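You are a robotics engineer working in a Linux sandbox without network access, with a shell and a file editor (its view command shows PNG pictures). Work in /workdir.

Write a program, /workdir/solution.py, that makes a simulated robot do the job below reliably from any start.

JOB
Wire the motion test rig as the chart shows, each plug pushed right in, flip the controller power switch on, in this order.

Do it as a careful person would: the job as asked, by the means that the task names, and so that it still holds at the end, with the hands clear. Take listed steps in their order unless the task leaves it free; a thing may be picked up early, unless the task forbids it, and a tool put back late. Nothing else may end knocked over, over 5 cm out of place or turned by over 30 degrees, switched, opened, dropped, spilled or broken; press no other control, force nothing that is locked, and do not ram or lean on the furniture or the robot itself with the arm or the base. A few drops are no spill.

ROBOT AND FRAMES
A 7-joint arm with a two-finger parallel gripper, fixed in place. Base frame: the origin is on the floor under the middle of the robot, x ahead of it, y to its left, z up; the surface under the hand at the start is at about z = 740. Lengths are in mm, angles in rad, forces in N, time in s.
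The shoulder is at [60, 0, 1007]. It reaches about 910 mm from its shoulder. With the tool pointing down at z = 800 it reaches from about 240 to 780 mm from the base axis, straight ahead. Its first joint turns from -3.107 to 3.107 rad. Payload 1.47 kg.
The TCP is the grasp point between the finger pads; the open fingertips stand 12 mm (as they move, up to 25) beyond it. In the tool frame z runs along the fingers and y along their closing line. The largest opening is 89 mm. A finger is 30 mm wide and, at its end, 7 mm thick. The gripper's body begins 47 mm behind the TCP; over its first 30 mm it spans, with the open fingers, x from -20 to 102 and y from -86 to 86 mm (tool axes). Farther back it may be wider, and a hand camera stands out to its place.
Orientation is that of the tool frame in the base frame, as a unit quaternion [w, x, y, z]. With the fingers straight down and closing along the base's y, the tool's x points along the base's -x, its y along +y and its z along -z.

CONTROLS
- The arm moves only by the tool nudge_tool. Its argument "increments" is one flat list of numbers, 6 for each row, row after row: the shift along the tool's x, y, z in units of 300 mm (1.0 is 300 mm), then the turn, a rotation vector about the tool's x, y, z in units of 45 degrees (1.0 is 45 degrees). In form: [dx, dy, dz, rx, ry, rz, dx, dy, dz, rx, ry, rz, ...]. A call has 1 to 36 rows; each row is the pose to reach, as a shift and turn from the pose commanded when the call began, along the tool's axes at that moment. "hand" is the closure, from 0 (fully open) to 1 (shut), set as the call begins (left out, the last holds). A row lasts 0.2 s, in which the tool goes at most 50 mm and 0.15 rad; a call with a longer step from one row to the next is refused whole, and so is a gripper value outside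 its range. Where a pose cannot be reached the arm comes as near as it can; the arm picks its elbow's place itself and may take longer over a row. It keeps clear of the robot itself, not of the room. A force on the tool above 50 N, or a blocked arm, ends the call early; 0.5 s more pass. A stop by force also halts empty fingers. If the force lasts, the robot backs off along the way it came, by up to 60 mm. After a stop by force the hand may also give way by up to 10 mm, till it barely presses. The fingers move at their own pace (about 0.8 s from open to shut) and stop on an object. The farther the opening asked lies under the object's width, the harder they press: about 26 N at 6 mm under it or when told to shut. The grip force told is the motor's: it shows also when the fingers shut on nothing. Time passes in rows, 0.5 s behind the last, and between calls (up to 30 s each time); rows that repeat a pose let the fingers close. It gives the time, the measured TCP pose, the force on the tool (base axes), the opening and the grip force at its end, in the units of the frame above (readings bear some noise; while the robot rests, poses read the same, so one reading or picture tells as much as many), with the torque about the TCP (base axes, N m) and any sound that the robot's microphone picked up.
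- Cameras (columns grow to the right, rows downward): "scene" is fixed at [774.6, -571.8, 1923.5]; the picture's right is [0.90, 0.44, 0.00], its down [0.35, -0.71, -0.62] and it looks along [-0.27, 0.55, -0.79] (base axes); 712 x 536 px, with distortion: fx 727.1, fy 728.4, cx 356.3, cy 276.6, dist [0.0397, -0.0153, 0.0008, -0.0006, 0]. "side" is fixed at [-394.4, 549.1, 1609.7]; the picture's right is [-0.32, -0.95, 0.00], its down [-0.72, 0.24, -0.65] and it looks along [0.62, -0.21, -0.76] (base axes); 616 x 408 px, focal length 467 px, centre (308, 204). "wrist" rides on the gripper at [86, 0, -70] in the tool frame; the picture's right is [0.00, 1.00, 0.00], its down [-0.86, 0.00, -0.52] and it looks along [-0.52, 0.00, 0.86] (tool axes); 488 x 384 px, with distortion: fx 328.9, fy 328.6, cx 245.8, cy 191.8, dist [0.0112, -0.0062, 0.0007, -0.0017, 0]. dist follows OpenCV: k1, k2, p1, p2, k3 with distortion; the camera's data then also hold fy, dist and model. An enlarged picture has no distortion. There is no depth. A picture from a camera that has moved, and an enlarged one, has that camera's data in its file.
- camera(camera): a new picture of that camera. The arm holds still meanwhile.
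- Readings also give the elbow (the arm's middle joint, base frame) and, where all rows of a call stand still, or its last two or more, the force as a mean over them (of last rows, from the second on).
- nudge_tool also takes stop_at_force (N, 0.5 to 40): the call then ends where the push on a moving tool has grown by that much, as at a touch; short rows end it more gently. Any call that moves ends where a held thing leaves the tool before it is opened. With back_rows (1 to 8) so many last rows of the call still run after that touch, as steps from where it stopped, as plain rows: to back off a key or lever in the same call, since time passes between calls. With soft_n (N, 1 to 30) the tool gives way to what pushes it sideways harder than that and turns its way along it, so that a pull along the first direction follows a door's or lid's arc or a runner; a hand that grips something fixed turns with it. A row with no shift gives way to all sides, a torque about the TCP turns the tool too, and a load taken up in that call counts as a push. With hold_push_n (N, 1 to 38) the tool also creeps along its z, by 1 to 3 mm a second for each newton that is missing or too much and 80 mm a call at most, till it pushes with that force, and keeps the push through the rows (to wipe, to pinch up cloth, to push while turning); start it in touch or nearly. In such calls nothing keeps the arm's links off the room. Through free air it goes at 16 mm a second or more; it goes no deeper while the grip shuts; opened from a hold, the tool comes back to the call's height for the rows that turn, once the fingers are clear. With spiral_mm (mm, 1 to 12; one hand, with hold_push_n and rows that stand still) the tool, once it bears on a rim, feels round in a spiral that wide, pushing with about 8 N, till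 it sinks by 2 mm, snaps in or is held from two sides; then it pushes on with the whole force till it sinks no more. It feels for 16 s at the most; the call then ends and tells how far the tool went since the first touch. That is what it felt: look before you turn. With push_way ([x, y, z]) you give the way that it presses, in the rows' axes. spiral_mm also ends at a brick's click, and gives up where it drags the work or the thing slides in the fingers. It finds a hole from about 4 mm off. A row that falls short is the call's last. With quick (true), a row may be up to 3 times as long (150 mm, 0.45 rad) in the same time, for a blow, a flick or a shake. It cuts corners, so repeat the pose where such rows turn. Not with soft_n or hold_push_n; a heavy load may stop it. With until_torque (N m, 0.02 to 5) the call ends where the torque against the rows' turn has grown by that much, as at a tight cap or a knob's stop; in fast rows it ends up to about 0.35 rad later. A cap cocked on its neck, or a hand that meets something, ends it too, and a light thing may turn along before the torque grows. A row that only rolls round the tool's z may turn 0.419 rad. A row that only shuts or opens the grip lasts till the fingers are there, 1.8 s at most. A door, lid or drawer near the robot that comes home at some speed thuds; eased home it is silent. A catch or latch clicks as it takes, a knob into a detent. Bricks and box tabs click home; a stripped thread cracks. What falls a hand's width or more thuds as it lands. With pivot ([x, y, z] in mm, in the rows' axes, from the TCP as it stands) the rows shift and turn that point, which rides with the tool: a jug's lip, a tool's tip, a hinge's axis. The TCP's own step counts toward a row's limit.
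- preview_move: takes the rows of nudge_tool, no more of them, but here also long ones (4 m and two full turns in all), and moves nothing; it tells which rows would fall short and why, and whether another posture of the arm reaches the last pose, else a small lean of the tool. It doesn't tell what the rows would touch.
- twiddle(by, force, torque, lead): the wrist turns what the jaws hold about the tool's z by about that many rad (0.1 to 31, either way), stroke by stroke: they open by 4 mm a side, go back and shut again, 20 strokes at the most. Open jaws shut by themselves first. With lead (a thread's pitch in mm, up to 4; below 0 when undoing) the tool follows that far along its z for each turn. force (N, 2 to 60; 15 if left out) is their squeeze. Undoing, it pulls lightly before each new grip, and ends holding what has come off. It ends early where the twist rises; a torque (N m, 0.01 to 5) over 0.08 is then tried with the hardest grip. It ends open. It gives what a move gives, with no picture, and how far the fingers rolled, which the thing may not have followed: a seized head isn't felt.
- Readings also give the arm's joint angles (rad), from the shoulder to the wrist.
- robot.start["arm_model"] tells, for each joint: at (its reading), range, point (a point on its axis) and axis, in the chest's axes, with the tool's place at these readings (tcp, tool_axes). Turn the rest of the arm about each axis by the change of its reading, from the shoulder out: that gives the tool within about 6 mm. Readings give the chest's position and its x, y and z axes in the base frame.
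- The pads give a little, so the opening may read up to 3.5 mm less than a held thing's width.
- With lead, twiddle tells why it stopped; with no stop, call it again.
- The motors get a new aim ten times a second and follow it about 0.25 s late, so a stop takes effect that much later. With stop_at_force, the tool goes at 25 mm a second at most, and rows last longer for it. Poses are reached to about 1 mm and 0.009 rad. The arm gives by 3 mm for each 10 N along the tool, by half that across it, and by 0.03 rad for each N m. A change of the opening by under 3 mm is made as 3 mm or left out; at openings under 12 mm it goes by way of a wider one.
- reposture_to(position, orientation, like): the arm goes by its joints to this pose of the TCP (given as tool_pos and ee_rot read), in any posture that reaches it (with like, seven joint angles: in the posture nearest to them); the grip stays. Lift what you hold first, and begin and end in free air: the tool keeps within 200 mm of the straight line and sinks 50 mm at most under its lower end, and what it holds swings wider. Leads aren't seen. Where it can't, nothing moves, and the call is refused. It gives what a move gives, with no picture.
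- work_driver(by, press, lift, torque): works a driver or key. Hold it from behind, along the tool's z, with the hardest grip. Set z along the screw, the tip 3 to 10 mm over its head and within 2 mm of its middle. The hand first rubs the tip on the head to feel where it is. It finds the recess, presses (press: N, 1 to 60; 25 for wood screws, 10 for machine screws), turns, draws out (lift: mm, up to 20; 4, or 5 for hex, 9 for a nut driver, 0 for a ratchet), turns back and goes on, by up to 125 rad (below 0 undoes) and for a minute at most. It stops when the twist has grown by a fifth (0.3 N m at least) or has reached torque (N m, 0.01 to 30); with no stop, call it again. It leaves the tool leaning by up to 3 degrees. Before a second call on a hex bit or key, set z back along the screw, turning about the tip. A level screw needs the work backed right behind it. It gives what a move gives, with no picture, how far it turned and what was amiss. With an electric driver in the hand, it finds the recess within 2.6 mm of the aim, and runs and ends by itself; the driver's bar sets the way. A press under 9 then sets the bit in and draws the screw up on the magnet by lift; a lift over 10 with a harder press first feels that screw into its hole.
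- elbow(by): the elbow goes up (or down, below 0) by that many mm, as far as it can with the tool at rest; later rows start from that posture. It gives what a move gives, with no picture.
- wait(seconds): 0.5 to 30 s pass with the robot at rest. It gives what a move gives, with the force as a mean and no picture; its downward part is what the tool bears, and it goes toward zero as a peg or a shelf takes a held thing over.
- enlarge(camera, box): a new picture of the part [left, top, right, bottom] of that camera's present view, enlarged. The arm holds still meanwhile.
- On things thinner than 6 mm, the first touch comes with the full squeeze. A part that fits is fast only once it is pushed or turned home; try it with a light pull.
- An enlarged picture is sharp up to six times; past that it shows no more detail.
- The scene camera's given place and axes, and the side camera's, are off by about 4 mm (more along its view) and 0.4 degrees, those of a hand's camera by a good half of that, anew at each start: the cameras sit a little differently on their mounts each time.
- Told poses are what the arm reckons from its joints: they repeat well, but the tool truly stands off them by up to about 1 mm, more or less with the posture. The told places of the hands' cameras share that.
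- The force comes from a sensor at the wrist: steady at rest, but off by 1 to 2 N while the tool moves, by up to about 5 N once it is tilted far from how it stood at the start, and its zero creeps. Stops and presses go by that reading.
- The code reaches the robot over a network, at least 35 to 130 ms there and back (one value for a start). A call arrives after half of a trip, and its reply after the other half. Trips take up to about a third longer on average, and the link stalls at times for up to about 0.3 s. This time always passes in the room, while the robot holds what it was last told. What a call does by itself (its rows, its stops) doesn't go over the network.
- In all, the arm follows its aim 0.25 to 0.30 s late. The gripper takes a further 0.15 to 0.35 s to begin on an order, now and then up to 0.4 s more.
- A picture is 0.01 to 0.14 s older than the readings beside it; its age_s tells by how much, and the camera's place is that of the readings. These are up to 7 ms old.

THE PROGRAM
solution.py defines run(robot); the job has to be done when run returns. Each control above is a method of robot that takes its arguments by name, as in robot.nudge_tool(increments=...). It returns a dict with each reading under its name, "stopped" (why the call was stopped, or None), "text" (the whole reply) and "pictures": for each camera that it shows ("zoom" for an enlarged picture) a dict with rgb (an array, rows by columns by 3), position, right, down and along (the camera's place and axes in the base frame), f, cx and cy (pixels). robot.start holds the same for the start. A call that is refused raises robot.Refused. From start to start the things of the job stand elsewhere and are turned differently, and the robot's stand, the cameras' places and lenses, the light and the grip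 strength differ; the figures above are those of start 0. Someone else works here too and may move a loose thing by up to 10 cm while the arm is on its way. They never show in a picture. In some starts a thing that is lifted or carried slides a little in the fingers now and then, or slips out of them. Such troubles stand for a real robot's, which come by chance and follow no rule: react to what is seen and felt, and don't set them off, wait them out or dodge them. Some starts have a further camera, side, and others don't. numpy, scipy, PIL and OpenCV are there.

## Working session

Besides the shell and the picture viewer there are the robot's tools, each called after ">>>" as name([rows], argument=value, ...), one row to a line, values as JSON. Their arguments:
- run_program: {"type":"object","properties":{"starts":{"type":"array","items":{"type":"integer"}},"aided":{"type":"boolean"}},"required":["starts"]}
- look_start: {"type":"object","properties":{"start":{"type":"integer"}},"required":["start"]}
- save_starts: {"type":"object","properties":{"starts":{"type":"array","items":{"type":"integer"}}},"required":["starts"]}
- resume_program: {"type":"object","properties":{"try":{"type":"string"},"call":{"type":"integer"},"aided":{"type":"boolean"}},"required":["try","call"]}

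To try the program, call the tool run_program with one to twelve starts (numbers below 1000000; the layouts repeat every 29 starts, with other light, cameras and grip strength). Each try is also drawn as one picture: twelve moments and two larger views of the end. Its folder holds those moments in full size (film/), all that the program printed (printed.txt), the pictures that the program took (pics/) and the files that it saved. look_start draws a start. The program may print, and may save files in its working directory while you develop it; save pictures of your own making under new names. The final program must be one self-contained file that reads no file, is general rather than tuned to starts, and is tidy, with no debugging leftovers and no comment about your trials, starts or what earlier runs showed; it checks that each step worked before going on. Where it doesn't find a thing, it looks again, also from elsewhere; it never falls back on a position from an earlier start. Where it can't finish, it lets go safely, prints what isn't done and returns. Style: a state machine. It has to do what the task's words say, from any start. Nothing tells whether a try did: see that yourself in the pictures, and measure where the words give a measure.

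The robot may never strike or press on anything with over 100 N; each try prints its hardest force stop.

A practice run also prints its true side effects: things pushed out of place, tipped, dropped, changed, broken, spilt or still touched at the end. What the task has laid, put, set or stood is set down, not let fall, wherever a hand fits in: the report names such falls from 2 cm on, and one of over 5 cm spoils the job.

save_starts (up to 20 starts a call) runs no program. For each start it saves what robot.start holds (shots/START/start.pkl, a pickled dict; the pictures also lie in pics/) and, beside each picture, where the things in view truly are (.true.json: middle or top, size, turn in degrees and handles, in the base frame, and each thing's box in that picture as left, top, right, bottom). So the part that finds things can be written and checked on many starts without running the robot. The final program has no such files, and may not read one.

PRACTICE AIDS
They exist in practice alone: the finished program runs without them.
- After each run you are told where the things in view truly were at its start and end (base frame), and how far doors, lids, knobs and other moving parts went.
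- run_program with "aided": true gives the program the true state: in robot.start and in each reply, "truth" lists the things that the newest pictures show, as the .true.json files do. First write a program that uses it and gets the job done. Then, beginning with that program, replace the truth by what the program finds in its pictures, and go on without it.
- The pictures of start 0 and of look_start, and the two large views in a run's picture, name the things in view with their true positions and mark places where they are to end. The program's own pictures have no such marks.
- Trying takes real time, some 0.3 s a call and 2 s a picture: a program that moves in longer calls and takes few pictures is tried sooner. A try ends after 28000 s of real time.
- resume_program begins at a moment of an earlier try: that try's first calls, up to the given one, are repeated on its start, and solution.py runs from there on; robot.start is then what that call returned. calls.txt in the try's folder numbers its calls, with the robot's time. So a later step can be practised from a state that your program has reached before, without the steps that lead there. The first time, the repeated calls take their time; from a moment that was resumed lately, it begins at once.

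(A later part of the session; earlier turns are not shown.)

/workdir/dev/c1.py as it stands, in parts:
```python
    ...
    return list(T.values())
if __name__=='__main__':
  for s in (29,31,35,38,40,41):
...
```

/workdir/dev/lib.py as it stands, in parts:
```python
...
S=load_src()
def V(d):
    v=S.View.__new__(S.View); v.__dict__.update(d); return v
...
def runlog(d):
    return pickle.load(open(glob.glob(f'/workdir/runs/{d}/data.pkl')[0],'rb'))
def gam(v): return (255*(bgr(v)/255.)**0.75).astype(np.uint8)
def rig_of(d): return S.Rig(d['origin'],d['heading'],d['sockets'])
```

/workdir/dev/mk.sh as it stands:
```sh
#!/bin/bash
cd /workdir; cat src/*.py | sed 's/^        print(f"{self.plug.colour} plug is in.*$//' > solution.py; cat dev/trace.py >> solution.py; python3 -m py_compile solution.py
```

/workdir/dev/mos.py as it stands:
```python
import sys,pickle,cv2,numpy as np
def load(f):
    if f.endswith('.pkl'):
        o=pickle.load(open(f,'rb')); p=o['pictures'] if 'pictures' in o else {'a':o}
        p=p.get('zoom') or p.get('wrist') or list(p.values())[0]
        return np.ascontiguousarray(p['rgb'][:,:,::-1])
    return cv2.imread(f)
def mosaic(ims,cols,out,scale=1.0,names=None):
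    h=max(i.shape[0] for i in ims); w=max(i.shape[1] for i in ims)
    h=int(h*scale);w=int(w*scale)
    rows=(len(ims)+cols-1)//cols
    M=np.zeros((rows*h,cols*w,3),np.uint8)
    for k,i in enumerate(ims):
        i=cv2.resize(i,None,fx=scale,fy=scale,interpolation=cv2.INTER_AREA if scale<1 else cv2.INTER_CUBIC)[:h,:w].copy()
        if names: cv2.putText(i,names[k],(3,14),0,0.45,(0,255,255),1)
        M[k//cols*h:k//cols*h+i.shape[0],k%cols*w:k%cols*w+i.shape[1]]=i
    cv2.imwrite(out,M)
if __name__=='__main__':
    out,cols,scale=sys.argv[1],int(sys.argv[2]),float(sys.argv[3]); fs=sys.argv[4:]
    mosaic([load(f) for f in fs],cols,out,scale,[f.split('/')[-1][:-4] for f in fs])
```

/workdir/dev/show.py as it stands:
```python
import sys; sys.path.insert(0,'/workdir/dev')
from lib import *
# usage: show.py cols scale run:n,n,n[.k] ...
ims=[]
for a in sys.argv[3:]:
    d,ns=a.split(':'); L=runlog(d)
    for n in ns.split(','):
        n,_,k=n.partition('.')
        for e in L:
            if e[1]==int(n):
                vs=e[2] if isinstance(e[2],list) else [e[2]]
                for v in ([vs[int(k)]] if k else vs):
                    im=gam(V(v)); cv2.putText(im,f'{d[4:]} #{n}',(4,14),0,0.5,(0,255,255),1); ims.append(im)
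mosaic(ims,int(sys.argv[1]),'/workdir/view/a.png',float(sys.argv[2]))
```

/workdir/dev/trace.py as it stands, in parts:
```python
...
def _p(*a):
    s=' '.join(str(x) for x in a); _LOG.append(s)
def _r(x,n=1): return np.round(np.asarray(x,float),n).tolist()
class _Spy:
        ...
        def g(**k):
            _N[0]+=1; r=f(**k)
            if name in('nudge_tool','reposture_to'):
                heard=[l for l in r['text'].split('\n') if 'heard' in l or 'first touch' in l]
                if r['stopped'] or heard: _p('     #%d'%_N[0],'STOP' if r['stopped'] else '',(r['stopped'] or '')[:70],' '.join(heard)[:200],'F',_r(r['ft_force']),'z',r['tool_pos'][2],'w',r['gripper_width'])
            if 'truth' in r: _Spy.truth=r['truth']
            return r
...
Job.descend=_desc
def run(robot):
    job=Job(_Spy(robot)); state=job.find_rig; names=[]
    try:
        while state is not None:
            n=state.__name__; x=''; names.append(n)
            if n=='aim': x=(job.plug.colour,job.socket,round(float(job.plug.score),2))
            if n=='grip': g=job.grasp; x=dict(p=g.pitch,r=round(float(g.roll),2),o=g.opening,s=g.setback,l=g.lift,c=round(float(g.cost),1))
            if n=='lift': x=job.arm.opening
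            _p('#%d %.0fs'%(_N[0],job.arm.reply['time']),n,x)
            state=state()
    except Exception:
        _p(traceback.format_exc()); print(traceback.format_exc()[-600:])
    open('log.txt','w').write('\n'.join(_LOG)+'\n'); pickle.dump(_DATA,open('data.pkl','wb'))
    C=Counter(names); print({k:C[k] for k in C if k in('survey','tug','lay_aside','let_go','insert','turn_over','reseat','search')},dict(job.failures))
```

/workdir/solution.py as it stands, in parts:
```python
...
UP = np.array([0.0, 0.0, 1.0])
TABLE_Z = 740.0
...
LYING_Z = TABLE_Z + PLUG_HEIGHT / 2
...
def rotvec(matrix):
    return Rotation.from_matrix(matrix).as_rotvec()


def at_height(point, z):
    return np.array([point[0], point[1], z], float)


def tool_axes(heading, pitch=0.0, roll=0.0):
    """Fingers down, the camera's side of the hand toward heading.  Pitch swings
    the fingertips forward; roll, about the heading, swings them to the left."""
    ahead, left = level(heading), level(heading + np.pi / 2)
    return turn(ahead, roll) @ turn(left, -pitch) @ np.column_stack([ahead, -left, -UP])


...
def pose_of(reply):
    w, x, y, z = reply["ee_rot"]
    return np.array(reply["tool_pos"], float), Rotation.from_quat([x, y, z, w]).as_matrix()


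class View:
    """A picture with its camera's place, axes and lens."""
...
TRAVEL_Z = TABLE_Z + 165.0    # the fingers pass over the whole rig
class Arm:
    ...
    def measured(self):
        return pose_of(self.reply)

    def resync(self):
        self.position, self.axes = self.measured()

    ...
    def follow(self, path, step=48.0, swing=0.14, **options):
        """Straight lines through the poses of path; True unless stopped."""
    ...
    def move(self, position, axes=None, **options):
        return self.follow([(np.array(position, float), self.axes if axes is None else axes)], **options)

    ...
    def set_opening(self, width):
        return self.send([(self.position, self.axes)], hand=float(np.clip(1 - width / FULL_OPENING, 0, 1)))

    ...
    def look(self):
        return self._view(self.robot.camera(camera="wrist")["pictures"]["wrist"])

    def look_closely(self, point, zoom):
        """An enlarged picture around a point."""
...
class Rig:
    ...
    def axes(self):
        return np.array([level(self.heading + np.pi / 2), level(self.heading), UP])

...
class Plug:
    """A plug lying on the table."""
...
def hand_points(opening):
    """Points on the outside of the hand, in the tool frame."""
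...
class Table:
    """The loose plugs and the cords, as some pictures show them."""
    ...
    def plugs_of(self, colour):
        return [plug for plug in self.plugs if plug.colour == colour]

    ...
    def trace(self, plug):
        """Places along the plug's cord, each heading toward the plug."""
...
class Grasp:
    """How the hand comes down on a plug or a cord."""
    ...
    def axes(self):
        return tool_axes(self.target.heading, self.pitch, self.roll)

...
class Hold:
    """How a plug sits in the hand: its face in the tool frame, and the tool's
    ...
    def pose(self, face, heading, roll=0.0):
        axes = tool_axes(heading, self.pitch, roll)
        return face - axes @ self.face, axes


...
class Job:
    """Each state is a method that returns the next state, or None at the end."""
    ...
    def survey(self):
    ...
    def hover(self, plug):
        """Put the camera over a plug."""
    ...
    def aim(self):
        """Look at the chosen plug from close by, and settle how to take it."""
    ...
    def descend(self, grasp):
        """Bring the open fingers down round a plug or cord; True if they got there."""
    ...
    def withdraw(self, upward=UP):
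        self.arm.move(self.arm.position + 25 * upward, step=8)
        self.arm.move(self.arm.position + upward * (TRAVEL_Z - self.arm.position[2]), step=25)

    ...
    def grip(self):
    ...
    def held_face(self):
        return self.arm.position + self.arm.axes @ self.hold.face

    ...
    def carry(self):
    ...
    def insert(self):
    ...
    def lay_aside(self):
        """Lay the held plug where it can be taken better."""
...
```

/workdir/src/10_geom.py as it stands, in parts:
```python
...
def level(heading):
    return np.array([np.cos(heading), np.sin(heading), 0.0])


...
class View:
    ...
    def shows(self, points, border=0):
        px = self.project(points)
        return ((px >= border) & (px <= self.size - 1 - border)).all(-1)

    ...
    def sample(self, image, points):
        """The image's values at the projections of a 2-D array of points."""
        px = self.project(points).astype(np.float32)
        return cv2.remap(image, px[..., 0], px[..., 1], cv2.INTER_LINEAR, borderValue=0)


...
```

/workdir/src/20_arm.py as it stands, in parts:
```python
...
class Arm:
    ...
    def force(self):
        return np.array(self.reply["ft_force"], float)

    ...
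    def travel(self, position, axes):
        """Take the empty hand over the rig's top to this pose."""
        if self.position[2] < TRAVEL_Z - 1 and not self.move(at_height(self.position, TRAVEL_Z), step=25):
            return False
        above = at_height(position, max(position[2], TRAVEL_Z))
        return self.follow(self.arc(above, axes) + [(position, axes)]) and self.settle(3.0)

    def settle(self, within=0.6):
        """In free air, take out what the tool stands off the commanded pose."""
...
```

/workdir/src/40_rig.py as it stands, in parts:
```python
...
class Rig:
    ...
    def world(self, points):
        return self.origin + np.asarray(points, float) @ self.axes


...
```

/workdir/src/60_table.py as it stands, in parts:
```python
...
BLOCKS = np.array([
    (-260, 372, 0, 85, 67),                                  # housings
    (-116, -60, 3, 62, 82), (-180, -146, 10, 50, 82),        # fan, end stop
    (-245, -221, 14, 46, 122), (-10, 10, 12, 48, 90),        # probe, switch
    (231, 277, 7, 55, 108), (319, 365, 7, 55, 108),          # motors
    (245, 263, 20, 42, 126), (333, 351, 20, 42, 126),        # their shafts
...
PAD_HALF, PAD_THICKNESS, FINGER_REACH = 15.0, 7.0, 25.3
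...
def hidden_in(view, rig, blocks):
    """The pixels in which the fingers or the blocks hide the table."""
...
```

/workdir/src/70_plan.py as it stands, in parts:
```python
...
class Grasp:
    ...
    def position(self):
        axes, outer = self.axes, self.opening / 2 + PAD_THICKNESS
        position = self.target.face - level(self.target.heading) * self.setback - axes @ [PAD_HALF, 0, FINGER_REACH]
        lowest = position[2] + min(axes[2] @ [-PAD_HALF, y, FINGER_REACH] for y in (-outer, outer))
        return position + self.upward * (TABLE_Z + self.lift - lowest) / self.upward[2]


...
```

View /workdir/view/a.png

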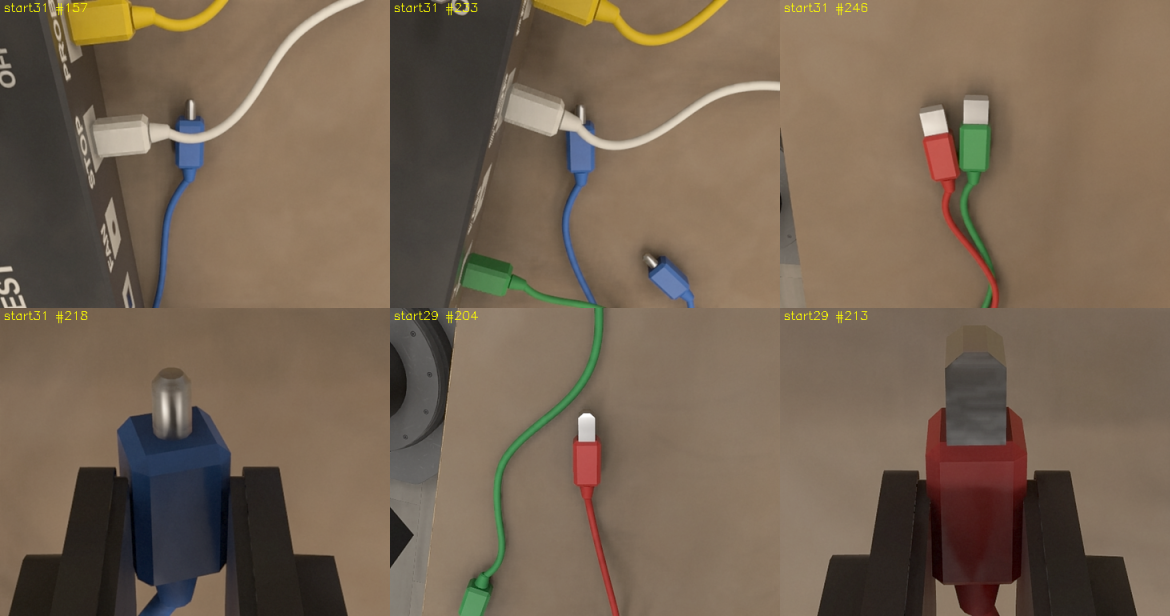

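```bash
cd /workdir; sed -n 200,206p runs/012_start29/calls.txt | cut -c1-150; cat > dev/res.py <<'E'
# usage: res.py RUN CALL [experiment.py] -> solution.py that resumes at a survey table's call
import sys; sys.path.insert(0,'/workdir/dev')
from lib import *; import subprocess,base64
run,call=sys.argv[1],int(sys.argv[2]); L=runlog(run)
e=[e for e in L if e[0]=='table' and e[1]<=call][-1]; v=V(e[2][0])
s=int(run.split('start')[1]); st=pickle.load(open(f'/workdir/shots/{s%29}/start.pkl','rb'))
nom=S.View(st['pictures']['wrist']); P0,R0=S.pose_of(st); P,R=v.tool
mount=np.r_[(v.origin-P)@R-(nom.origin-P0)@R0, S.rotvec((v.axes@R).T@(nom.axes@R0))]
first=V([e for e in L if e[0]=='table'][0][2][0])
w={k:x for k,x in st['pictures']['wrist'].items() if k!='rgb'}; w.update(f=first.focal[0],fy=first.focal[1],cx=first.centre[0],cy=first.centre[1],dist=first.dist.tolist())
base={k:st[k] for k in('arm_model','chest position','chest axes','tool_pos','ee_rot')}
blob=base64.b64encode(pickle.dumps((base,w,tuple(first.size),e[3],e[4],mount))).decode()
print('mount',mount.round(4),'filled',e[4])
subprocess.run('/workdir/dev/mk.sh')
open('/workdir/solution.py','a').write(f'''
import base64
def _make(spy):
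    base,w,size,rig,filled,mount=pickle.loads(base64.b64decode("{blob}")); now=spy.start
    w['rgb']=np.zeros((size[1],size[0],3),np.uint8); spy.start=dict(now,**base); spy.start['pictures']={{'wrist':w}}
    job=Job(spy); job.arm.reply=spy._r.wait(seconds=0.5); job.arm.resync(); job.arm.mount=mount
    job.rig=Rig(rig['origin'],rig['heading'],rig['sockets']); job.filled=filled; _N[0]={call}+1
    return job,_first(job)
def _first(job): return job.survey
'''+(open(sys.argv[3]).read() if sys.argv[3:] else ''))
E
python3 - <<'E'
s=open('/workdir/dev/trace.py').read()
s=s.replace("def run(robot):\n    job=Job(_Spy(robot)); state=job.find_rig; names=[]","def _make(spy):\n    job=Job(spy); return job,job.find_rig\ndef _snap(job,tag,view=None):\n    _DATA.append(('pic',_N[0]+(view is None),dict((view or job.arm.look()).__dict__))); _p('     pic #%d'%_N[0],tag)\ndef run(robot):\n    job,state=_make(_Spy(robot)); names=[]")
open('/workdir/dev/trace.py','w').write(s)
E
cat > dev/x1.py <<'E'
def _first(job):
    def find(guess):
        job.hover(guess); view=job.arm.look_closely(guess.middle,2.5); near=Table([view],job.rig,job.filled)
        return near,min(near.plugs_of('red'),key=lambda p:np.linalg.norm(p.middle-guess.middle))
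    def turn_once(plug,side,setback,pre,post,lift):
        arm=job.arm; g=Grasp(plug,0.0,-side*pre,20,setback,lift)
        if not job.descend(g): job.withdraw(g.upward); return
        arm.set_opening(0); _p('width',arm.opening); w=arm.opening
        P,R=arm.measured(); hold=Hold((at_height(plug.face,TABLE_Z+7.5)-P)@R*[1,0,1],0.0)
        _snap(job,'gripped',arm.look_closely(plug.middle,2.5))
        up=at_height(plug.face,TABLE_Z+17)
        ok=arm.follow([hold.pose(up,plug.heading,g.roll)]+[hold.pose(up,plug.heading,r) for r in np.linspace(g.roll,side*post,6)[1:]],step=6,swing=0.1,stop_at_force=7)
        low=(arm.position+hand_points(13)@arm.axes.T)[:,2].min()-TABLE_Z
        ok2=arm.move(arm.position-UP*(low-1.0),step=3,stop_at_force=3.5); _p('rolled',ok,ok2,low,arm.opening,_r(arm.joints,2),_r(arm.measured()[0]-arm.position))
        _snap(job,'rolled',arm.look_closely(plug.middle,2.5))
        arm.set_opening(13); _p('F',_r(arm.force))
        _snap(job,'opened',arm.look_closely(plug.middle,2.5))
        arm.move(arm.position-25*arm.axes[:,2],step=4)
        arm.move(arm.position+UP*60,step=20); arm.move(at_height(arm.position,TRAVEL_Z),tool_axes(plug.heading))
    def exp():
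        job.survey(); job.socket='X motor'; job.plug=job.table.plugs_of('red')[0]
        job.aim(); job.grip(); job.lift(); job.carry()
        job.plug=Plug('red',at_height(job.held_face(),LYING_Z),job.rig.heading,1.0)
        job.lay_aside(); p=Plug('red',at_height(job.held_face(),LYING_Z),job.rig.heading,1.0)
        for side,setback,pre,post,lift in [(1,26,.35,.87,1.2),(-1,26,.35,.87,1.2),(-1,26,.35,.87,1.2),(1,26,.35,.87,1.2)]:
            near,p=find(p); _p('try',side,setback,pre,post); turn_once(p,side,setback,pre,post,lift)
        find(p)
    return exp
E
python3 dev/res.py 012_start29 202 dev/x1.py
```

```text
200 376.7 s camera
201 379.1 s nudge_tool
202 379.2 s camera
203 384.1 s nudge_tool
204 384.2 s enlarge
205 386.1 s nudge_tool
206 387.1 s nudge_tool
mount [-1.0400e+00 -1.1603e+00  1.5627e+00  2.8000e-03 -1.8000e-03  1.0000e-04] filled ['controller X', 'end stop', 'controller PROBE', 'controller STOP', 'bed probe', 'controller FAN']
```

>>> resume_program(try="012_start29", call=202)

```text
start 29: the program ran to its end; ended at 522 s after 91 calls; force stops 0; side effects: none; picture: runs/013_start29/film.png
truly, at the start (base frame, mm): red lead middle [228.0, 438.0, 743.0]; red plug middle [83.0, 552.0, 747.0], turned 52.0 degrees; red plug middle [374.0, 323.0, 747.0], turned -128.0 degrees; green lead middle [88.0, 407.0, 743.0]; green plug middle [-26.0, 553.0, 747.0], turned 38.0 degrees; green plug middle [202.0, 261.0, 747.0], turned -142.0 degrees; blue lead middle [204.0, 584.0, 743.0]; blue plug middle [102.0, 736.0, 747.0], turned 34.0 degrees; blue plug middle [305.0, 431.0, 747.0], turned -146.0 degrees; white lead middle [520.0, 54.0, 743.0]; white plug middle [389.0, 185.0, 747.0], turned 46.0 degrees; white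 plug middle [656.0, -72.0, 747.0], turned -134.0 degrees; yellow lead middle [454.0, 227.0, 743.0]; yellow plug middle [365.0, 389.0, 747.0], turned 29.0 degrees; yellow plug middle [544.0, 64.0, 747.0], turned -151.0 degrees; controller power switch middle [483.0, 370.0, 818.0], turned to -0.0 degrees (shut 0.0, open 50.0)
truly, at the end (base frame, mm): red lead middle [234.0, 412.0, 757.0]; red plug middle [106.0, 510.0, 747.0], turned 59.0 degrees; red plug middle [340.0, 464.0, 778.0], turned -44.0 degrees; green lead middle [88.0, 407.0, 743.0]; green plug middle [-26.0, 553.0, 747.0], turned 38.0 degrees; green plug middle [202.0, 261.0, 747.0], turned -142.0 degrees; blue lead middle [336.0, 332.0, 753.0]; blue plug middle [400.0, 401.0, 778.0], turned -47.0 degrees; blue plug middle [423.0, 367.0, 747.0], turned -29.0 degrees; white lead middle [443.0, 239.0, 759.0]; white plug middle [434.0, 372.0, 778.0], turned -45.0 degrees; white plug middle [574.0, 230.0, 778.0], turned -45.0 degrees; yellow lead middle [488.0, 202.0, 759.0]; yellow plug middle [465.0, 341.0, 778.0], turned -45.0 degrees; yellow plug middle [624.0, 181.0, 778.0], turned -45.0 degrees; controller power switch middle [483.0, 370.0, 818.0], turned to -0.0 degrees (shut 0.0, open 50.0)
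truly, parts that move: controller power switch turns from 0 (shut) to 50 (open) degrees: -0 at the start, -0 to -0 on the way, -0 at the end
{} {}
```

```bash
cd /workdir; cut -c1-200 runs/013_start29/log.txt
```

```text
#203 380s exp 
     table #211 b(56,-15,47|1.06) g(489,-207,81|1.28) g(127,-251,-98|1.26) r(230,-208,106|1.37)
     table #213 r(227,-208,105|1.33)
     #224 STOP stopped in row 12: the force on the tool changed by as much as was ask  F [-0.2, 0.4, 0.4] z 769.1 w 14.0
     table #229 r(346,-112,38|1.36)
try 1 26 0.35 0.87
width 6.9
     pic #235 gripped
rolled True True 5.823701555115349 6.9 [0.59, 0.75, 0.54, 1.87, 0.5, 1.04, -0.74] [0.1, -0.1, 0.1]
     pic #238 rolled
F [0.4, 1.0, 0.0]
     pic #240 opened
     table #245 r(353,-124,52|1.34)
try -1 26 0.35 0.87
width 0.0
     pic #251 gripped
     #252 STOP stopped in row 3: the held thing left the tool; the commanded pose is   F [-0.1, 0.6, -0.2] z 782.2 w 0.0
     #253 STOP stopped in row 5: the force on the tool changed by as much as was aske  F [0.1, 0.6, 0.6] z 772.3 w 0.0
rolled False False 13.85291400230983 0.0 [0.79, 0.53, 0.53, 2.03, 0.07, 0.78, -0.46] [0.0, 0.0, 0.0]
     pic #254 rolled
F [0.3, 1.1, -0.1]
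     pic #256 opened
     table #261 r(357,-131,59|1.35)
try -1 26 0.35 0.87
width 0.0
     pic #267 gripped
     #268 STOP stopped in row 3: the held thing left the tool; the commanded pose is   F [0.0, 0.8, -0.4] z 782.5 w 0.0
rolled False True 14.073010125541487 0.0 [0.8, 0.56, 0.55, 1.99, 0.01, 0.84, -0.54] [0.1, 0.2, 0.3]
     pic #270 rolled
F [-0.8, 0.8, 1.4]
     pic #272 opened
     table #277 r(364,-142,67|1.35)
try 1 26 0.35 0.87
width 0.0
     pic #283 gripped
     #285 STOP stopped in row 2: the force on the tool changed by as much as was aske  F [0.7, 1.0, 0.2] z 769.2 w 0.0
rolled True False 6.73375099404052 0.0 [0.58, 1.06, 0.8, 1.49, -0.05, 1.41, -0.66] [0.0, 0.0, 0.0]
     pic #286 rolled
F [0.3, 1.1, 0.9]
     pic #288 opened
     table #293 r(364,-145,70|1.32)
```

```bash
cd /workdir; python3 dev/show.py 4 0.62 013_start29:229,235,238,240,245,251,261,267,277,283,293
```

```text
(no output)
```

View /workdir/view/a.png

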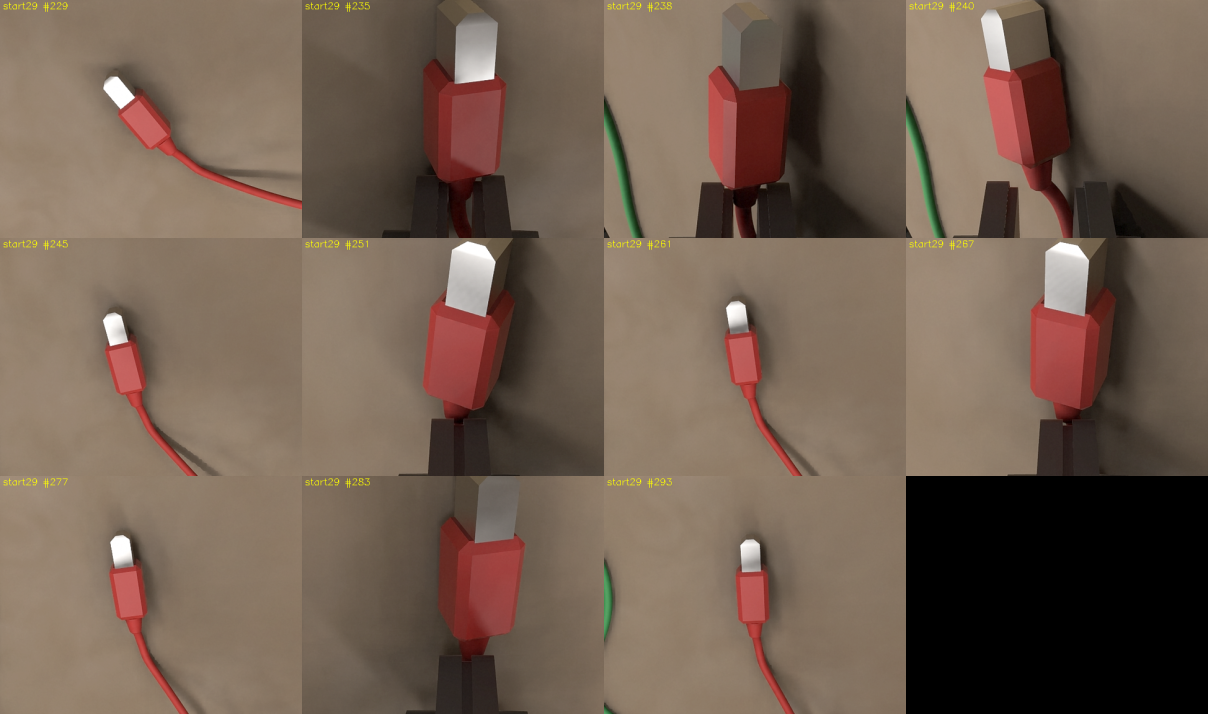

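```bash
cd /workdir; sed -n '1,2p;226,231p' runs/013_start29/calls.txt | cut -c1-100; wc -l runs/013_start29/calls.txt; cat > dev/x1.py <<'E'
def _first(job):
    arm=job.arm
    def find(guess):
        job.hover(guess); view=job.arm.look_closely(guess.middle,2.5); near=Table([view],job.rig,job.filled)
        return near,min(near.plugs_of('red'),key=lambda p:np.linalg.norm(p.middle-guess.middle))
    def touch(point,axes):
        pos=point-axes@[0,0,FINGER_REACH]
        arm.travel(at_height(pos,TRAVEL_Z),axes); arm.move(pos+UP*8,step=12,stop_at_force=8); arm.settle()
        r=arm.move(pos-UP*3,step=1,stop_at_force=2.5); _p('touch',r,'tip z',_r(arm.position[2]-FINGER_REACH-TABLE_Z),_r(arm.force))
    def roll(plug,side,mode):
        way=side*level(plug.heading+np.pi/2); top=at_height(plug.middle,TABLE_Z+15)
        if mode=='flat':
            touch(top-way*7,tool_axes(plug.heading+np.pi/2)); P=arm.position
            for pts in ([(3,1),(7,2.2),(11,2.6)],[(16,2.6),(20,2),(24,.6),(28,-1.2)]):
                arm.follow([(P+way*y+UP*z,arm.axes) for y,z in pts],step=2); _p('F',_r(arm.force@way),_r(arm.force[2]))
                _snap(job,mode,arm.look_closely(plug.middle,2.5))
        else:
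            touch(top+way*7,tool_axes(plug.heading)); P=arm.position
            for pts in ([(2.5,.5),(5,.6),(8,.3)],[(11,-.5),(14,-2),(17,-4.5),(19,-7)]):
                arm.follow([(P+way*y+UP*z,arm.axes) for y,z in pts],step=2); _p('F',_r(arm.force@way),_r(arm.force[2]))
                _snap(job,mode,arm.look_closely(plug.middle,2.5))
        job.withdraw()
    def exp():
        p=Plug('red',job.rig.world([346,-112,LYING_Z])+12*level(job.rig.heading+.66),job.rig.heading+.66,1.0); arm.set_opening(0)
        for side,mode in [(-1,'flat'),(1,'flat'),(-1,'edge'),(1,'edge')]:
            near,p=find(p); _p('try',side,mode); roll(p,side,mode)
        find(p)
    return exp
E
python3 dev/res.py 012_start29 202 dev/x1.py
```

```text
1 0.9 s nudge_tool
2 4.6 s reposture_to
226 426.0 s nudge_tool
227 427.6 s nudge_tool
228 428.7 s nudge_tool
229 428.8 s enlarge
230 430.2 s nudge_tool
231 432.4 s nudge_tool
293 runs/013_start29/calls.txt
mount [-1.0400e+00 -1.1603e+00  1.5627e+00  2.8000e-03 -1.8000e-03  1.0000e-04] filled ['controller X', 'end stop', 'controller PROBE', 'controller STOP', 'bed probe', 'controller FAN']
```

>>> resume_program(try="013_start29", call=229)

```text
start 29: the program ran to its end; ended at 519 s after 51 calls; force stops 0; side effects: none; picture: runs/014_start29/film.png
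truly, at the start (base frame, mm): red lead middle [228.0, 438.0, 743.0]; red plug middle [83.0, 552.0, 747.0], turned 52.0 degrees; red plug middle [374.0, 323.0, 747.0], turned -128.0 degrees; green lead middle [88.0, 407.0, 743.0]; green plug middle [-26.0, 553.0, 747.0], turned 38.0 degrees; green plug middle [202.0, 261.0, 747.0], turned -142.0 degrees; blue lead middle [204.0, 584.0, 743.0]; blue plug middle [102.0, 736.0, 747.0], turned 34.0 degrees; blue plug middle [305.0, 431.0, 747.0], turned -146.0 degrees; white lead middle [520.0, 54.0, 743.0]; white plug middle [389.0, 185.0, 747.0], turned 46.0 degrees; white plug middle [656.0, -72.0, 747.0], turned -134.0 degrees; yellow lead middle [454.0, 227.0, 743.0]; yellow plug middle [365.0, 389.0, 747.0], turned 29.0 degrees; yellow plug middle [544.0, 64.0, 747.0], turned -151.0 degrees; controller power switch middle [483.0, 370.0, 818.0], turned to -0.0 degrees (shut 0.0, open 50.0)
truly, at the end (base frame, mm): red lead middle [238.0, 408.0, 757.0]; red plug middle [141.0, 519.0, 747.0], turned 28.0 degrees; red plug middle [340.0, 464.0, 778.0], turned -44.0 degrees; green lead middle [88.0, 407.0, 743.0]; green plug middle [-26.0, 553.0, 747.0], turned 38.0 degrees; green plug middle [202.0, 261.0, 747.0], turned -142.0 degrees; blue lead middle [337.0, 331.0, 753.0]; blue plug middle [400.0, 401.0, 778.0], turned -47.0 degrees; blue plug middle [421.0, 369.0, 747.0], turned -25.0 degrees; white lead middle [443.0, 239.0, 759.0]; white plug middle [434.0, 372.0, 778.0], turned -45.0 degrees; white plug middle [574.0, 230.0, 778.0], turned -45.0 degrees; yellow lead middle [488.0, 202.0, 759.0]; yellow plug middle [465.0, 341.0, 778.0], turned -45.0 degrees; yellow plug middle [624.0, 181.0, 778.0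], turned -45.0 degrees; controller power switch middle [483.0, 370.0, 818.0], turned to -0.0 degrees (shut 0.0, open 50.0)
truly, parts that move: controller power switch turns from 0 (shut) to 50 (open) degrees: -0 at the start, -0 to -0 on the way, -0 at the end
{} {}
```

```bash
cd /workdir; cut -c1-100 runs/014_start29/log.txt | grep -v STOP | tr '\n' ';'; N=$(grep -oE "(table|pic) #[0-9]+" runs/014_start29/log.txt | sed 's/.*#//' | tr '\n' ',' | sed 's/,$//'); python3 dev/show.py 6 0.42 014_start29:$N
```

```text
#203 430s exp ;     table #206 r(344,-113,36|1.33);try -1 flat;touch False tip z 14.2 [0.0, 0.4, 0.2];F -0.3 -0.1;     pic #211 flat;F -0.6 4.4;     pic #213 flat;     table #217 r(344,-112,37|1.34);try 1 flat;touch False tip z 14.2 [-0.3, 0.1, 0.6];F 0.0 -0.1;     pic #222 flat;F -0.3 2.6;     pic #224 flat;     table #228 r(346,-113,39|1.35);try -1 edge;touch False tip z 14.2 [-0.1, 0.7, 0.2];F -0.0 -0.1;     pic #233 edge;F -0.3 -0.1;     pic #235 edge;     table #239 r(346,-114,40|1.34);try 1 edge;touch False tip z 14.3 [-0.2, 0.4, 0.3];F 0.5 -0.1;     pic #247 edge;F 0.3 -0.4;     pic #249 edge;     table #253 r(347,-115,41|1.34);
```

View /workdir/view/a.png

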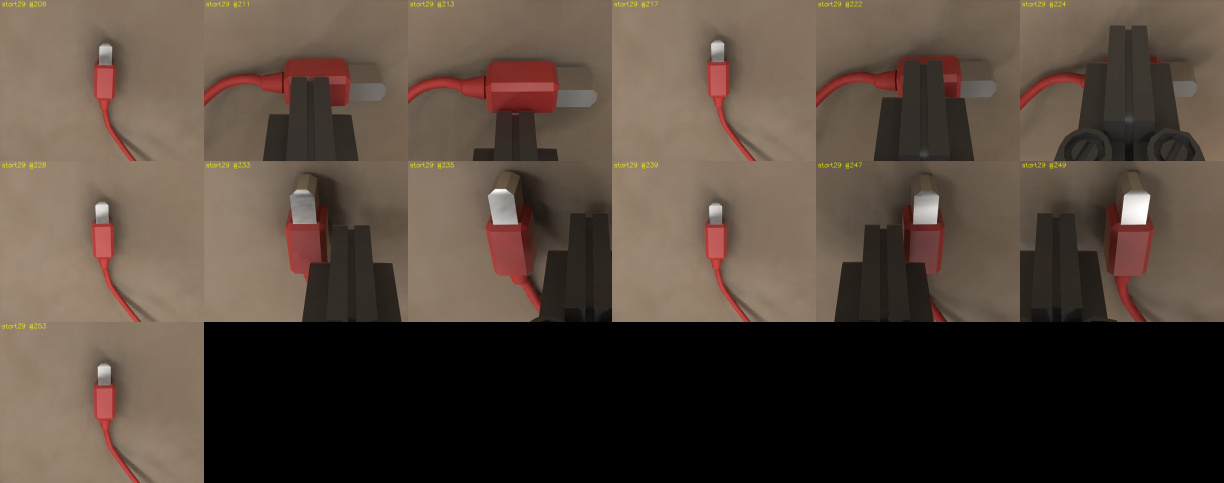

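```bash
cd /workdir; sed -i "s/P=arm.position$/arm.move(arm.position-UP*1.6); P=arm.position; _p('pre',_r(arm.force))/; s/\[(-1,'flat'),(1,'flat'),(-1,'edge'),(1,'edge')\]/[(-1,'edge'),(1,'edge'),(-1,'flat'),(1,'flat')]/" dev/x1.py; python3 dev/res.py 012_start29 202 dev/x1.py >/dev/null; cat > dev/pics.sh <<'E'
#!/bin/bash
# pics.sh RUN cols scale : all tables/pics of a run
cd /workdir; N=$(grep -oE "(table|pic) #[0-9]+" runs/$1/log.txt | sed 's/.*#//' | tr '\n' ',' | sed 's/,$//'); python3 dev/show.py $2 $3 $1:$N
E
chmod +x dev/pics.sh
```

```text
(no output)
```

>>> resume_program(try="013_start29", call=229)

```text
start 29: the program ran to its end; ended at 525 s after 57 calls; force stops 0; side effects: none; picture: runs/015_start29/film.png
truly, at the start (base frame, mm): red lead middle [228.0, 438.0, 743.0]; red plug middle [83.0, 552.0, 747.0], turned 52.0 degrees; red plug middle [374.0, 323.0, 747.0], turned -128.0 degrees; green lead middle [88.0, 407.0, 743.0]; green plug middle [-26.0, 553.0, 747.0], turned 38.0 degrees; green plug middle [202.0, 261.0, 747.0], turned -142.0 degrees; blue lead middle [204.0, 584.0, 743.0]; blue plug middle [102.0, 736.0, 747.0], turned 34.0 degrees; blue plug middle [305.0, 431.0, 747.0], turned -146.0 degrees; white lead middle [520.0, 54.0, 743.0]; white plug middle [389.0, 185.0, 747.0], turned 46.0 degrees; white plug middle [656.0, -72.0, 747.0], turned -134.0 degrees; yellow lead middle [454.0, 227.0, 743.0]; yellow plug middle [365.0, 389.0, 747.0], turned 29.0 degrees; yellow plug middle [544.0, 64.0, 747.0], turned -151.0 degrees; controller power switch middle [483.0, 370.0, 818.0], turned to -0.0 degrees (shut 0.0, open 50.0)
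truly, at the end (base frame, mm): red lead middle [241.0, 413.0, 757.0]; red plug middle [123.0, 519.0, 747.0], turned 51.0 degrees; red plug middle [340.0, 464.0, 778.0], turned -44.0 degrees; green lead middle [88.0, 407.0, 743.0]; green plug middle [-26.0, 553.0, 747.0], turned 38.0 degrees; green plug middle [202.0, 261.0, 747.0], turned -142.0 degrees; blue lead middle [337.0, 331.0, 752.0]; blue plug middle [400.0, 401.0, 778.0], turned -47.0 degrees; blue plug middle [421.0, 369.0, 747.0], turned -25.0 degrees; white lead middle [443.0, 239.0, 759.0]; white plug middle [434.0, 372.0, 778.0], turned -45.0 degrees; white plug middle [574.0, 230.0, 778.0], turned -45.0 degrees; yellow lead middle [488.0, 202.0, 759.0]; yellow plug middle [465.0, 341.0, 778.0], turned -45.0 degrees; yellow plug middle [624.0, 181.0, 778.0], turned -45.0 degrees; controller power switch middle [483.0, 370.0, 818.0], turned to -0.0 degrees (shut 0.0, open 50.0)
truly, parts that move: controller power switch turns from 0 (shut) to 50 (open) degrees: -0 at the start, -0 to -0 on the way, -0 at the end
{} {}
```

```bash
cd /workdir; cut -c1-100 runs/015_start29/log.txt | grep -v STOP | tr '\n' ';'; dev/pics.sh 015_start29 6 0.42
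```

```text
#203 430s exp ;     table #206 r(344,-113,36|1.33);try -1 edge;touch False tip z 14.2 [-0.2, 0.3, -0.2];pre [-0.1, 0.0, 1.8];F -0.0 3.4;     pic #215 edge;F -0.3 -0.5;     pic #217 edge;     table #221 r(348,-128,49|1.36);try 1 edge;touch False tip z 14.0 [-0.2, 0.7, 0.1];pre [-0.3, -1.1, 3.8];F 0.4 3.0;     pic #227 edge;F 0.2 0.6;     pic #229 edge;     table #233 r(356,-127,59|1.36);try -1 flat;touch False tip z 14.2 [0.0, 0.6, 0.1];pre [-0.4, -1.3, 3.9];F 0.1 -0.3;     pic #239 flat;F -2.7 5.6;     pic #241 flat;     table #245 r(354,-120,55|1.35);try 1 flat;touch False tip z 14.4 [-0.1, 0.3, 0.1];pre [-0.2, 0.1, 2.3];F 0.1 -0.3;     pic #253 flat;F -2.7 4.9;     pic #255 flat;     table #259 r(358,-127,59|1.35);
```

View /workdir/view/a.png

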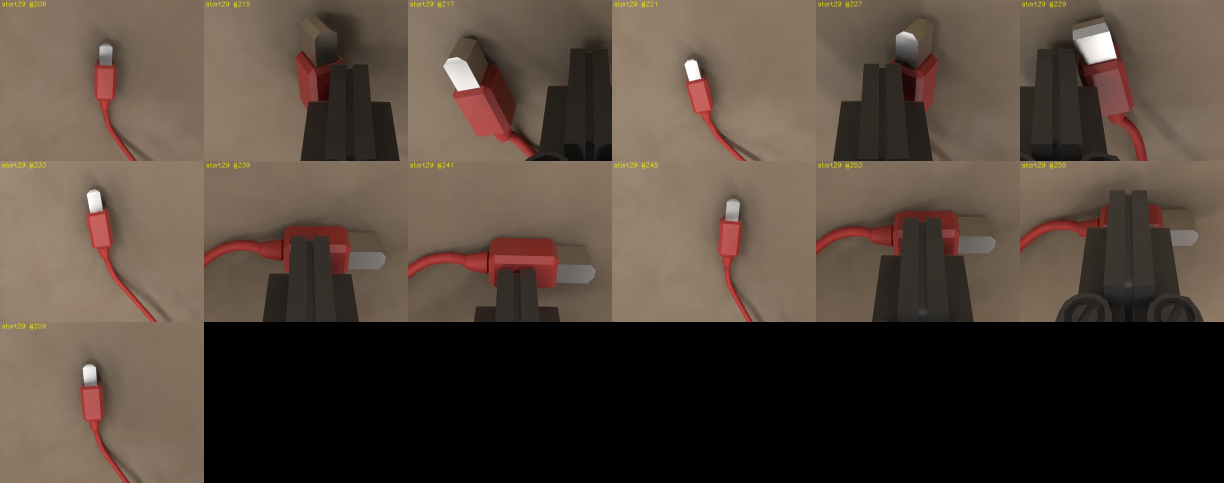

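```bash
cd /workdir; python3 - <<'E'
s=open('dev/x1.py').read()
s=s.replace("for pts in ([(2.5,.5),(5,.6),(8,.3)],[(11,-.5),(14,-2),(17,-4.5),(19,-7)]):","for pts in ([(2.5,.5),(5,.6),(8,.3)],[(10.5,-.3)],[(13,-1.2)],[(15,-2)],[(18,-2.5)],[(24,-2)]):")
s=s.replace("[(-1,'edge'),(1,'edge'),(-1,'flat'),(1,'flat')]","[(-1,'edge'),(-1,'edge'),(1,'edge')]")
open('dev/x1.py','w').write(s)
E
python3 dev/res.py 012_start29 202 dev/x1.py >/dev/null
```

```text
(no output)
```

>>> resume_program(try="013_start29", call=229)

```text
start 29: the program ran to its end; ended at 503 s after 65 calls; force stops 0; side effects: none; picture: runs/016_start29/film.png
truly, at the start (base frame, mm): red lead middle [228.0, 438.0, 743.0]; red plug middle [83.0, 552.0, 747.0], turned 52.0 degrees; red plug middle [374.0, 323.0, 747.0], turned -128.0 degrees; green lead middle [88.0, 407.0, 743.0]; green plug middle [-26.0, 553.0, 747.0], turned 38.0 degrees; green plug middle [202.0, 261.0, 747.0], turned -142.0 degrees; blue lead middle [204.0, 584.0, 743.0]; blue plug middle [102.0, 736.0, 747.0], turned 34.0 degrees; blue plug middle [305.0, 431.0, 747.0], turned -146.0 degrees; white lead middle [520.0, 54.0, 743.0]; white plug middle [389.0, 185.0, 747.0], turned 46.0 degrees; white plug middle [656.0, -72.0, 747.0], turned -134.0 degrees; yellow lead middle [454.0, 227.0, 743.0]; yellow plug middle [365.0, 389.0, 747.0], turned 29.0 degrees; yellow plug middle [544.0, 64.0, 747.0], turned -151.0 degrees; controller power switch middle [483.0, 370.0, 818.0], turned to -0.0 degrees (shut 0.0, open 50.0)
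truly, at the end (base frame, mm): red lead middle [242.0, 412.0, 758.0]; red plug middle [134.0, 520.0, 748.0], turned 96.0 degrees; red plug middle [340.0, 464.0, 778.0], turned -44.0 degrees; green lead middle [88.0, 407.0, 743.0]; green plug middle [-26.0, 553.0, 747.0], turned 38.0 degrees; green plug middle [202.0, 261.0, 747.0], turned -142.0 degrees; blue lead middle [337.0, 330.0, 752.0]; blue plug middle [400.0, 401.0, 778.0], turned -47.0 degrees; blue plug middle [421.0, 369.0, 747.0], turned -25.0 degrees; white lead middle [443.0, 239.0, 759.0]; white plug middle [434.0, 372.0, 778.0], turned -45.0 degrees; white plug middle [574.0, 230.0, 778.0], turned -45.0 degrees; yellow lead middle [488.0, 202.0, 759.0]; yellow plug middle [465.0, 341.0, 778.0], turned -45.0 degrees; yellow plug middle [624.0, 181.0, 778.0], turned -45.0 degrees; controller power switch middle [483.0, 370.0, 818.0], turned to -0.0 degrees (shut 0.0, open 50.0)
truly, parts that move: controller power switch turns from 0 (shut) to 50 (open) degrees: -0 at the start, -0 to -0 on the way, -0 at the end
{} {}
```

```bash
cd /workdir; cut -c1-100 runs/016_start29/log.txt | grep -vE "STOP|pic" | tr '\n' ';'; dev/pics.sh 016_start29 7 0.36
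```

```text
#203 430s exp ;     table #206 r(344,-113,36|1.33);try -1 edge;touch False tip z 14.2 [0.0, 0.4, 0.1];pre [-0.4, -1.2, 4.0];F 0.7 3.2;F 0.7 2.3;F 0.0 0.7;F -0.1 0.1;F -0.2 -0.3;F -0.1 -0.4;     table #226 r(344,-114,43|1.35);try -1 edge;touch False tip z 14.1 [-0.4, 0.6, 0.6];pre [-1.0, -1.3, 3.7];F 0.3 1.7;F 0.3 0.5;F 0.1 -0.2;F -0.1 -0.2;F -0.1 -0.3;F -0.2 -0.1;     table #247 r(345,-116,45|1.34);try 1 edge;touch False tip z 14.2 [0.1, 0.1, 0.2];pre [-0.1, -1.4, 4.2];F 0.2 3.1;F 1.0 3.0;F 1.1 2.2;F 0.1 0.0;F 0.4 0.1;F 0.4 -0.1;     table #267 r(352,-119,51|1.36);
```

View /workdir/view/a.png

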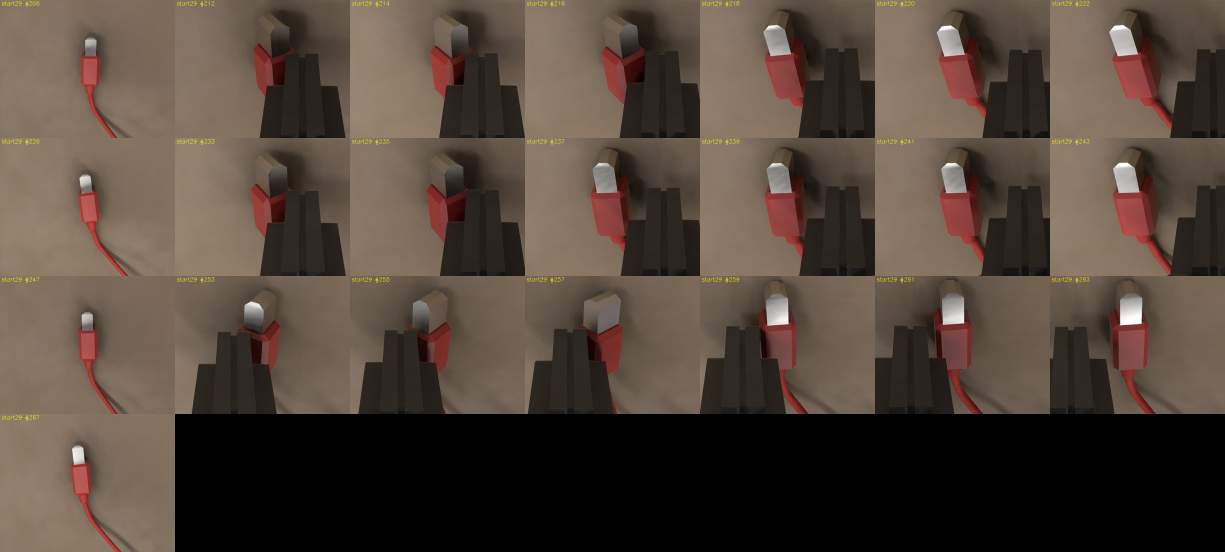

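```bash
cd /workdir; grep -E "aim|table|STOP stopped in row [0-9]+: the force" runs/012_start29/log.txt | head -24 | cut -c1-200 | sed 's/ w([^)]*)//g; s/ y([^)]*)//g' | grep -vE "table #[0-9]+ *$"; cat > dev/ortho.py <<'E'
import sys; sys.path.insert(0,'/workdir/dev')
from lib import *
# ortho.py cols k run:n,n  -> top views of surveys (u from 620 to -420)
def ortho(e,k,u0=620,u1=-420):
    rig=rig_of(e[3]); u,v=np.meshgrid(np.arange(u0,u1,-1/k),np.arange(70,-290,-1/k)); P=rig.world(np.stack([u,v,np.full_like(u,745)],-1))
    im=np.zeros(u.shape+(3,),np.uint8); best=np.full(u.shape,1e9)
    for d in e[2]:
        w=V(d); hid=S.hidden_in(w,rig,S.BLOCKS[:0]).astype(np.float32); ok=w.shows(P,1)&(w.sample(hid,P)<.1)
        c=np.linalg.norm(P-w.origin,axis=-1)+1e4*~ok; m=(c<best)&w.shows(P,1); im[m]=w.sample(gam(w),P)[m]; best=np.where(m,c,best)
    cv2.putText(im,f'#{e[1]}',(4,14),0,0.5,(0,255,255),1); return im
if __name__=='__main__':
    ims=[]; lim=[int(x) for x in os.environ.get('U','620,-420').split(',')]
    for a in sys.argv[3:]:
        d,ns=a.split(':'); L=runlog(d)
        ims+=[ortho(e,float(sys.argv[2]),*lim) for n in ns.split(',') for e in L if e[0]=='table' and e[1]==int(n)]
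    mosaic(ims,int(sys.argv[1]),'/workdir/view/a.png',1.0)
E
N=$(grep -A1 -E " survey" runs/012_start29/log.txt | grep -oE "table #[0-9]+" | sed 's/.*#//' | head -7 | tr '\n' ' '); set -- $N; U=620,-100 python3 dev/ortho.py 2 0.85 012_start29:$1,$2,$6,$7
```

```text
     table #22 b(172,-58,-102|1.34) b(530,13,79|1.33) g(489,-207,82|1.25) g(126,-251,-97|1.23) r(50,-86,-83|1.34) r(411,-129,96|1.32) y(-252
#22 31s aim ('red', 'controller X', 1.34)
     table #24 r(49,-85,-82|1.28)
     table #52 b(530,13,78|1.33) b(172,-59,-102|1.02) g(489,-207,83|1.25) g(126,-251,-97|1.23) r(437,-127,64|1.32)
#52 87s aim ('white', 'end stop', 1.23)
     table #82 b(530,13,79|1.33) b(172,-58,-102|1.02) g(489,-207,82|1.25) g(126,-251,-96|1.22) r(436,-127,63|1.33)
#82 146s aim ('yellow', 'controller PROBE', 1.36)
     table #109 b(530,13,79|1.32) b(172,-58,-102|1.02) g(489,-207,83|1.27) g(126,-251,-97|1.23) r(436,-127,64|1.29)
#109 199s aim ('white', 'controller STOP', 1.27)
     table #140 b(530,13,79|1.32) b(172,-58,-102|1.02) g(489,-206,83|1.26) g(126,-251,-97|1.25) r(436,-127,64|1.30)
#140 251s aim ('yellow', 'bed probe', 1.35)
     table #170 b(531,13,78|1.33) b(172,-59,-101|1.02) g(489,-207,82|1.28) g(126,-251,-96|1.23) r(436,-127,64|1.31)
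#170 306s aim ('blue', 'controller FAN', 1.33)
     table #172 b(528,12,78|1.34)
     table #202 b(56,-15,47|1.01) g(126,-251,-98|1.26) g(489,-207,83|1.25) r(230,-208,105|1.35)
#202 379s aim ('red', 'X motor', 1.35)
     table #204 r(227,-208,105|1.30)
     table #251 g(489,-207,83|1.24) g(126,-251,-97|1.22) r(341,-104,30|1.38)
#251 512s aim ('green', 'Y motor', 1.24)
     table #253 g(486,-207,82|1.29)
```

View /workdir/view/a.png

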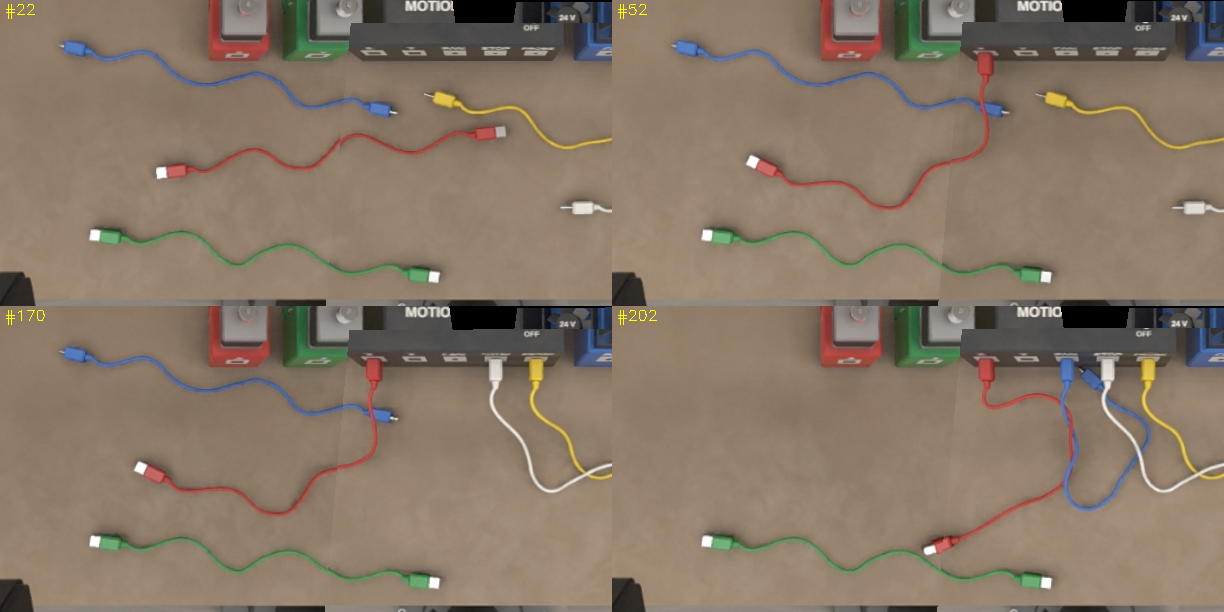

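```bash
cd /workdir; last(){ grep -A1 -E " survey" runs/012_start$1/log.txt | grep -oE "table #[0-9]+" | sed 's/.*#//' | sed -n "$2p"; }; U=520,-330 python3 dev/ortho.py 2 0.72 012_start29:251,$(last 29 '$') 012_start31:204,$(last 31 '$') 012_start35:$(last 35 '$') 012_start38:$(last 38 '$') 012_start40:$(last 40 '$') 012_start41:$(last 41 '$')
```

```text
(no output)
```

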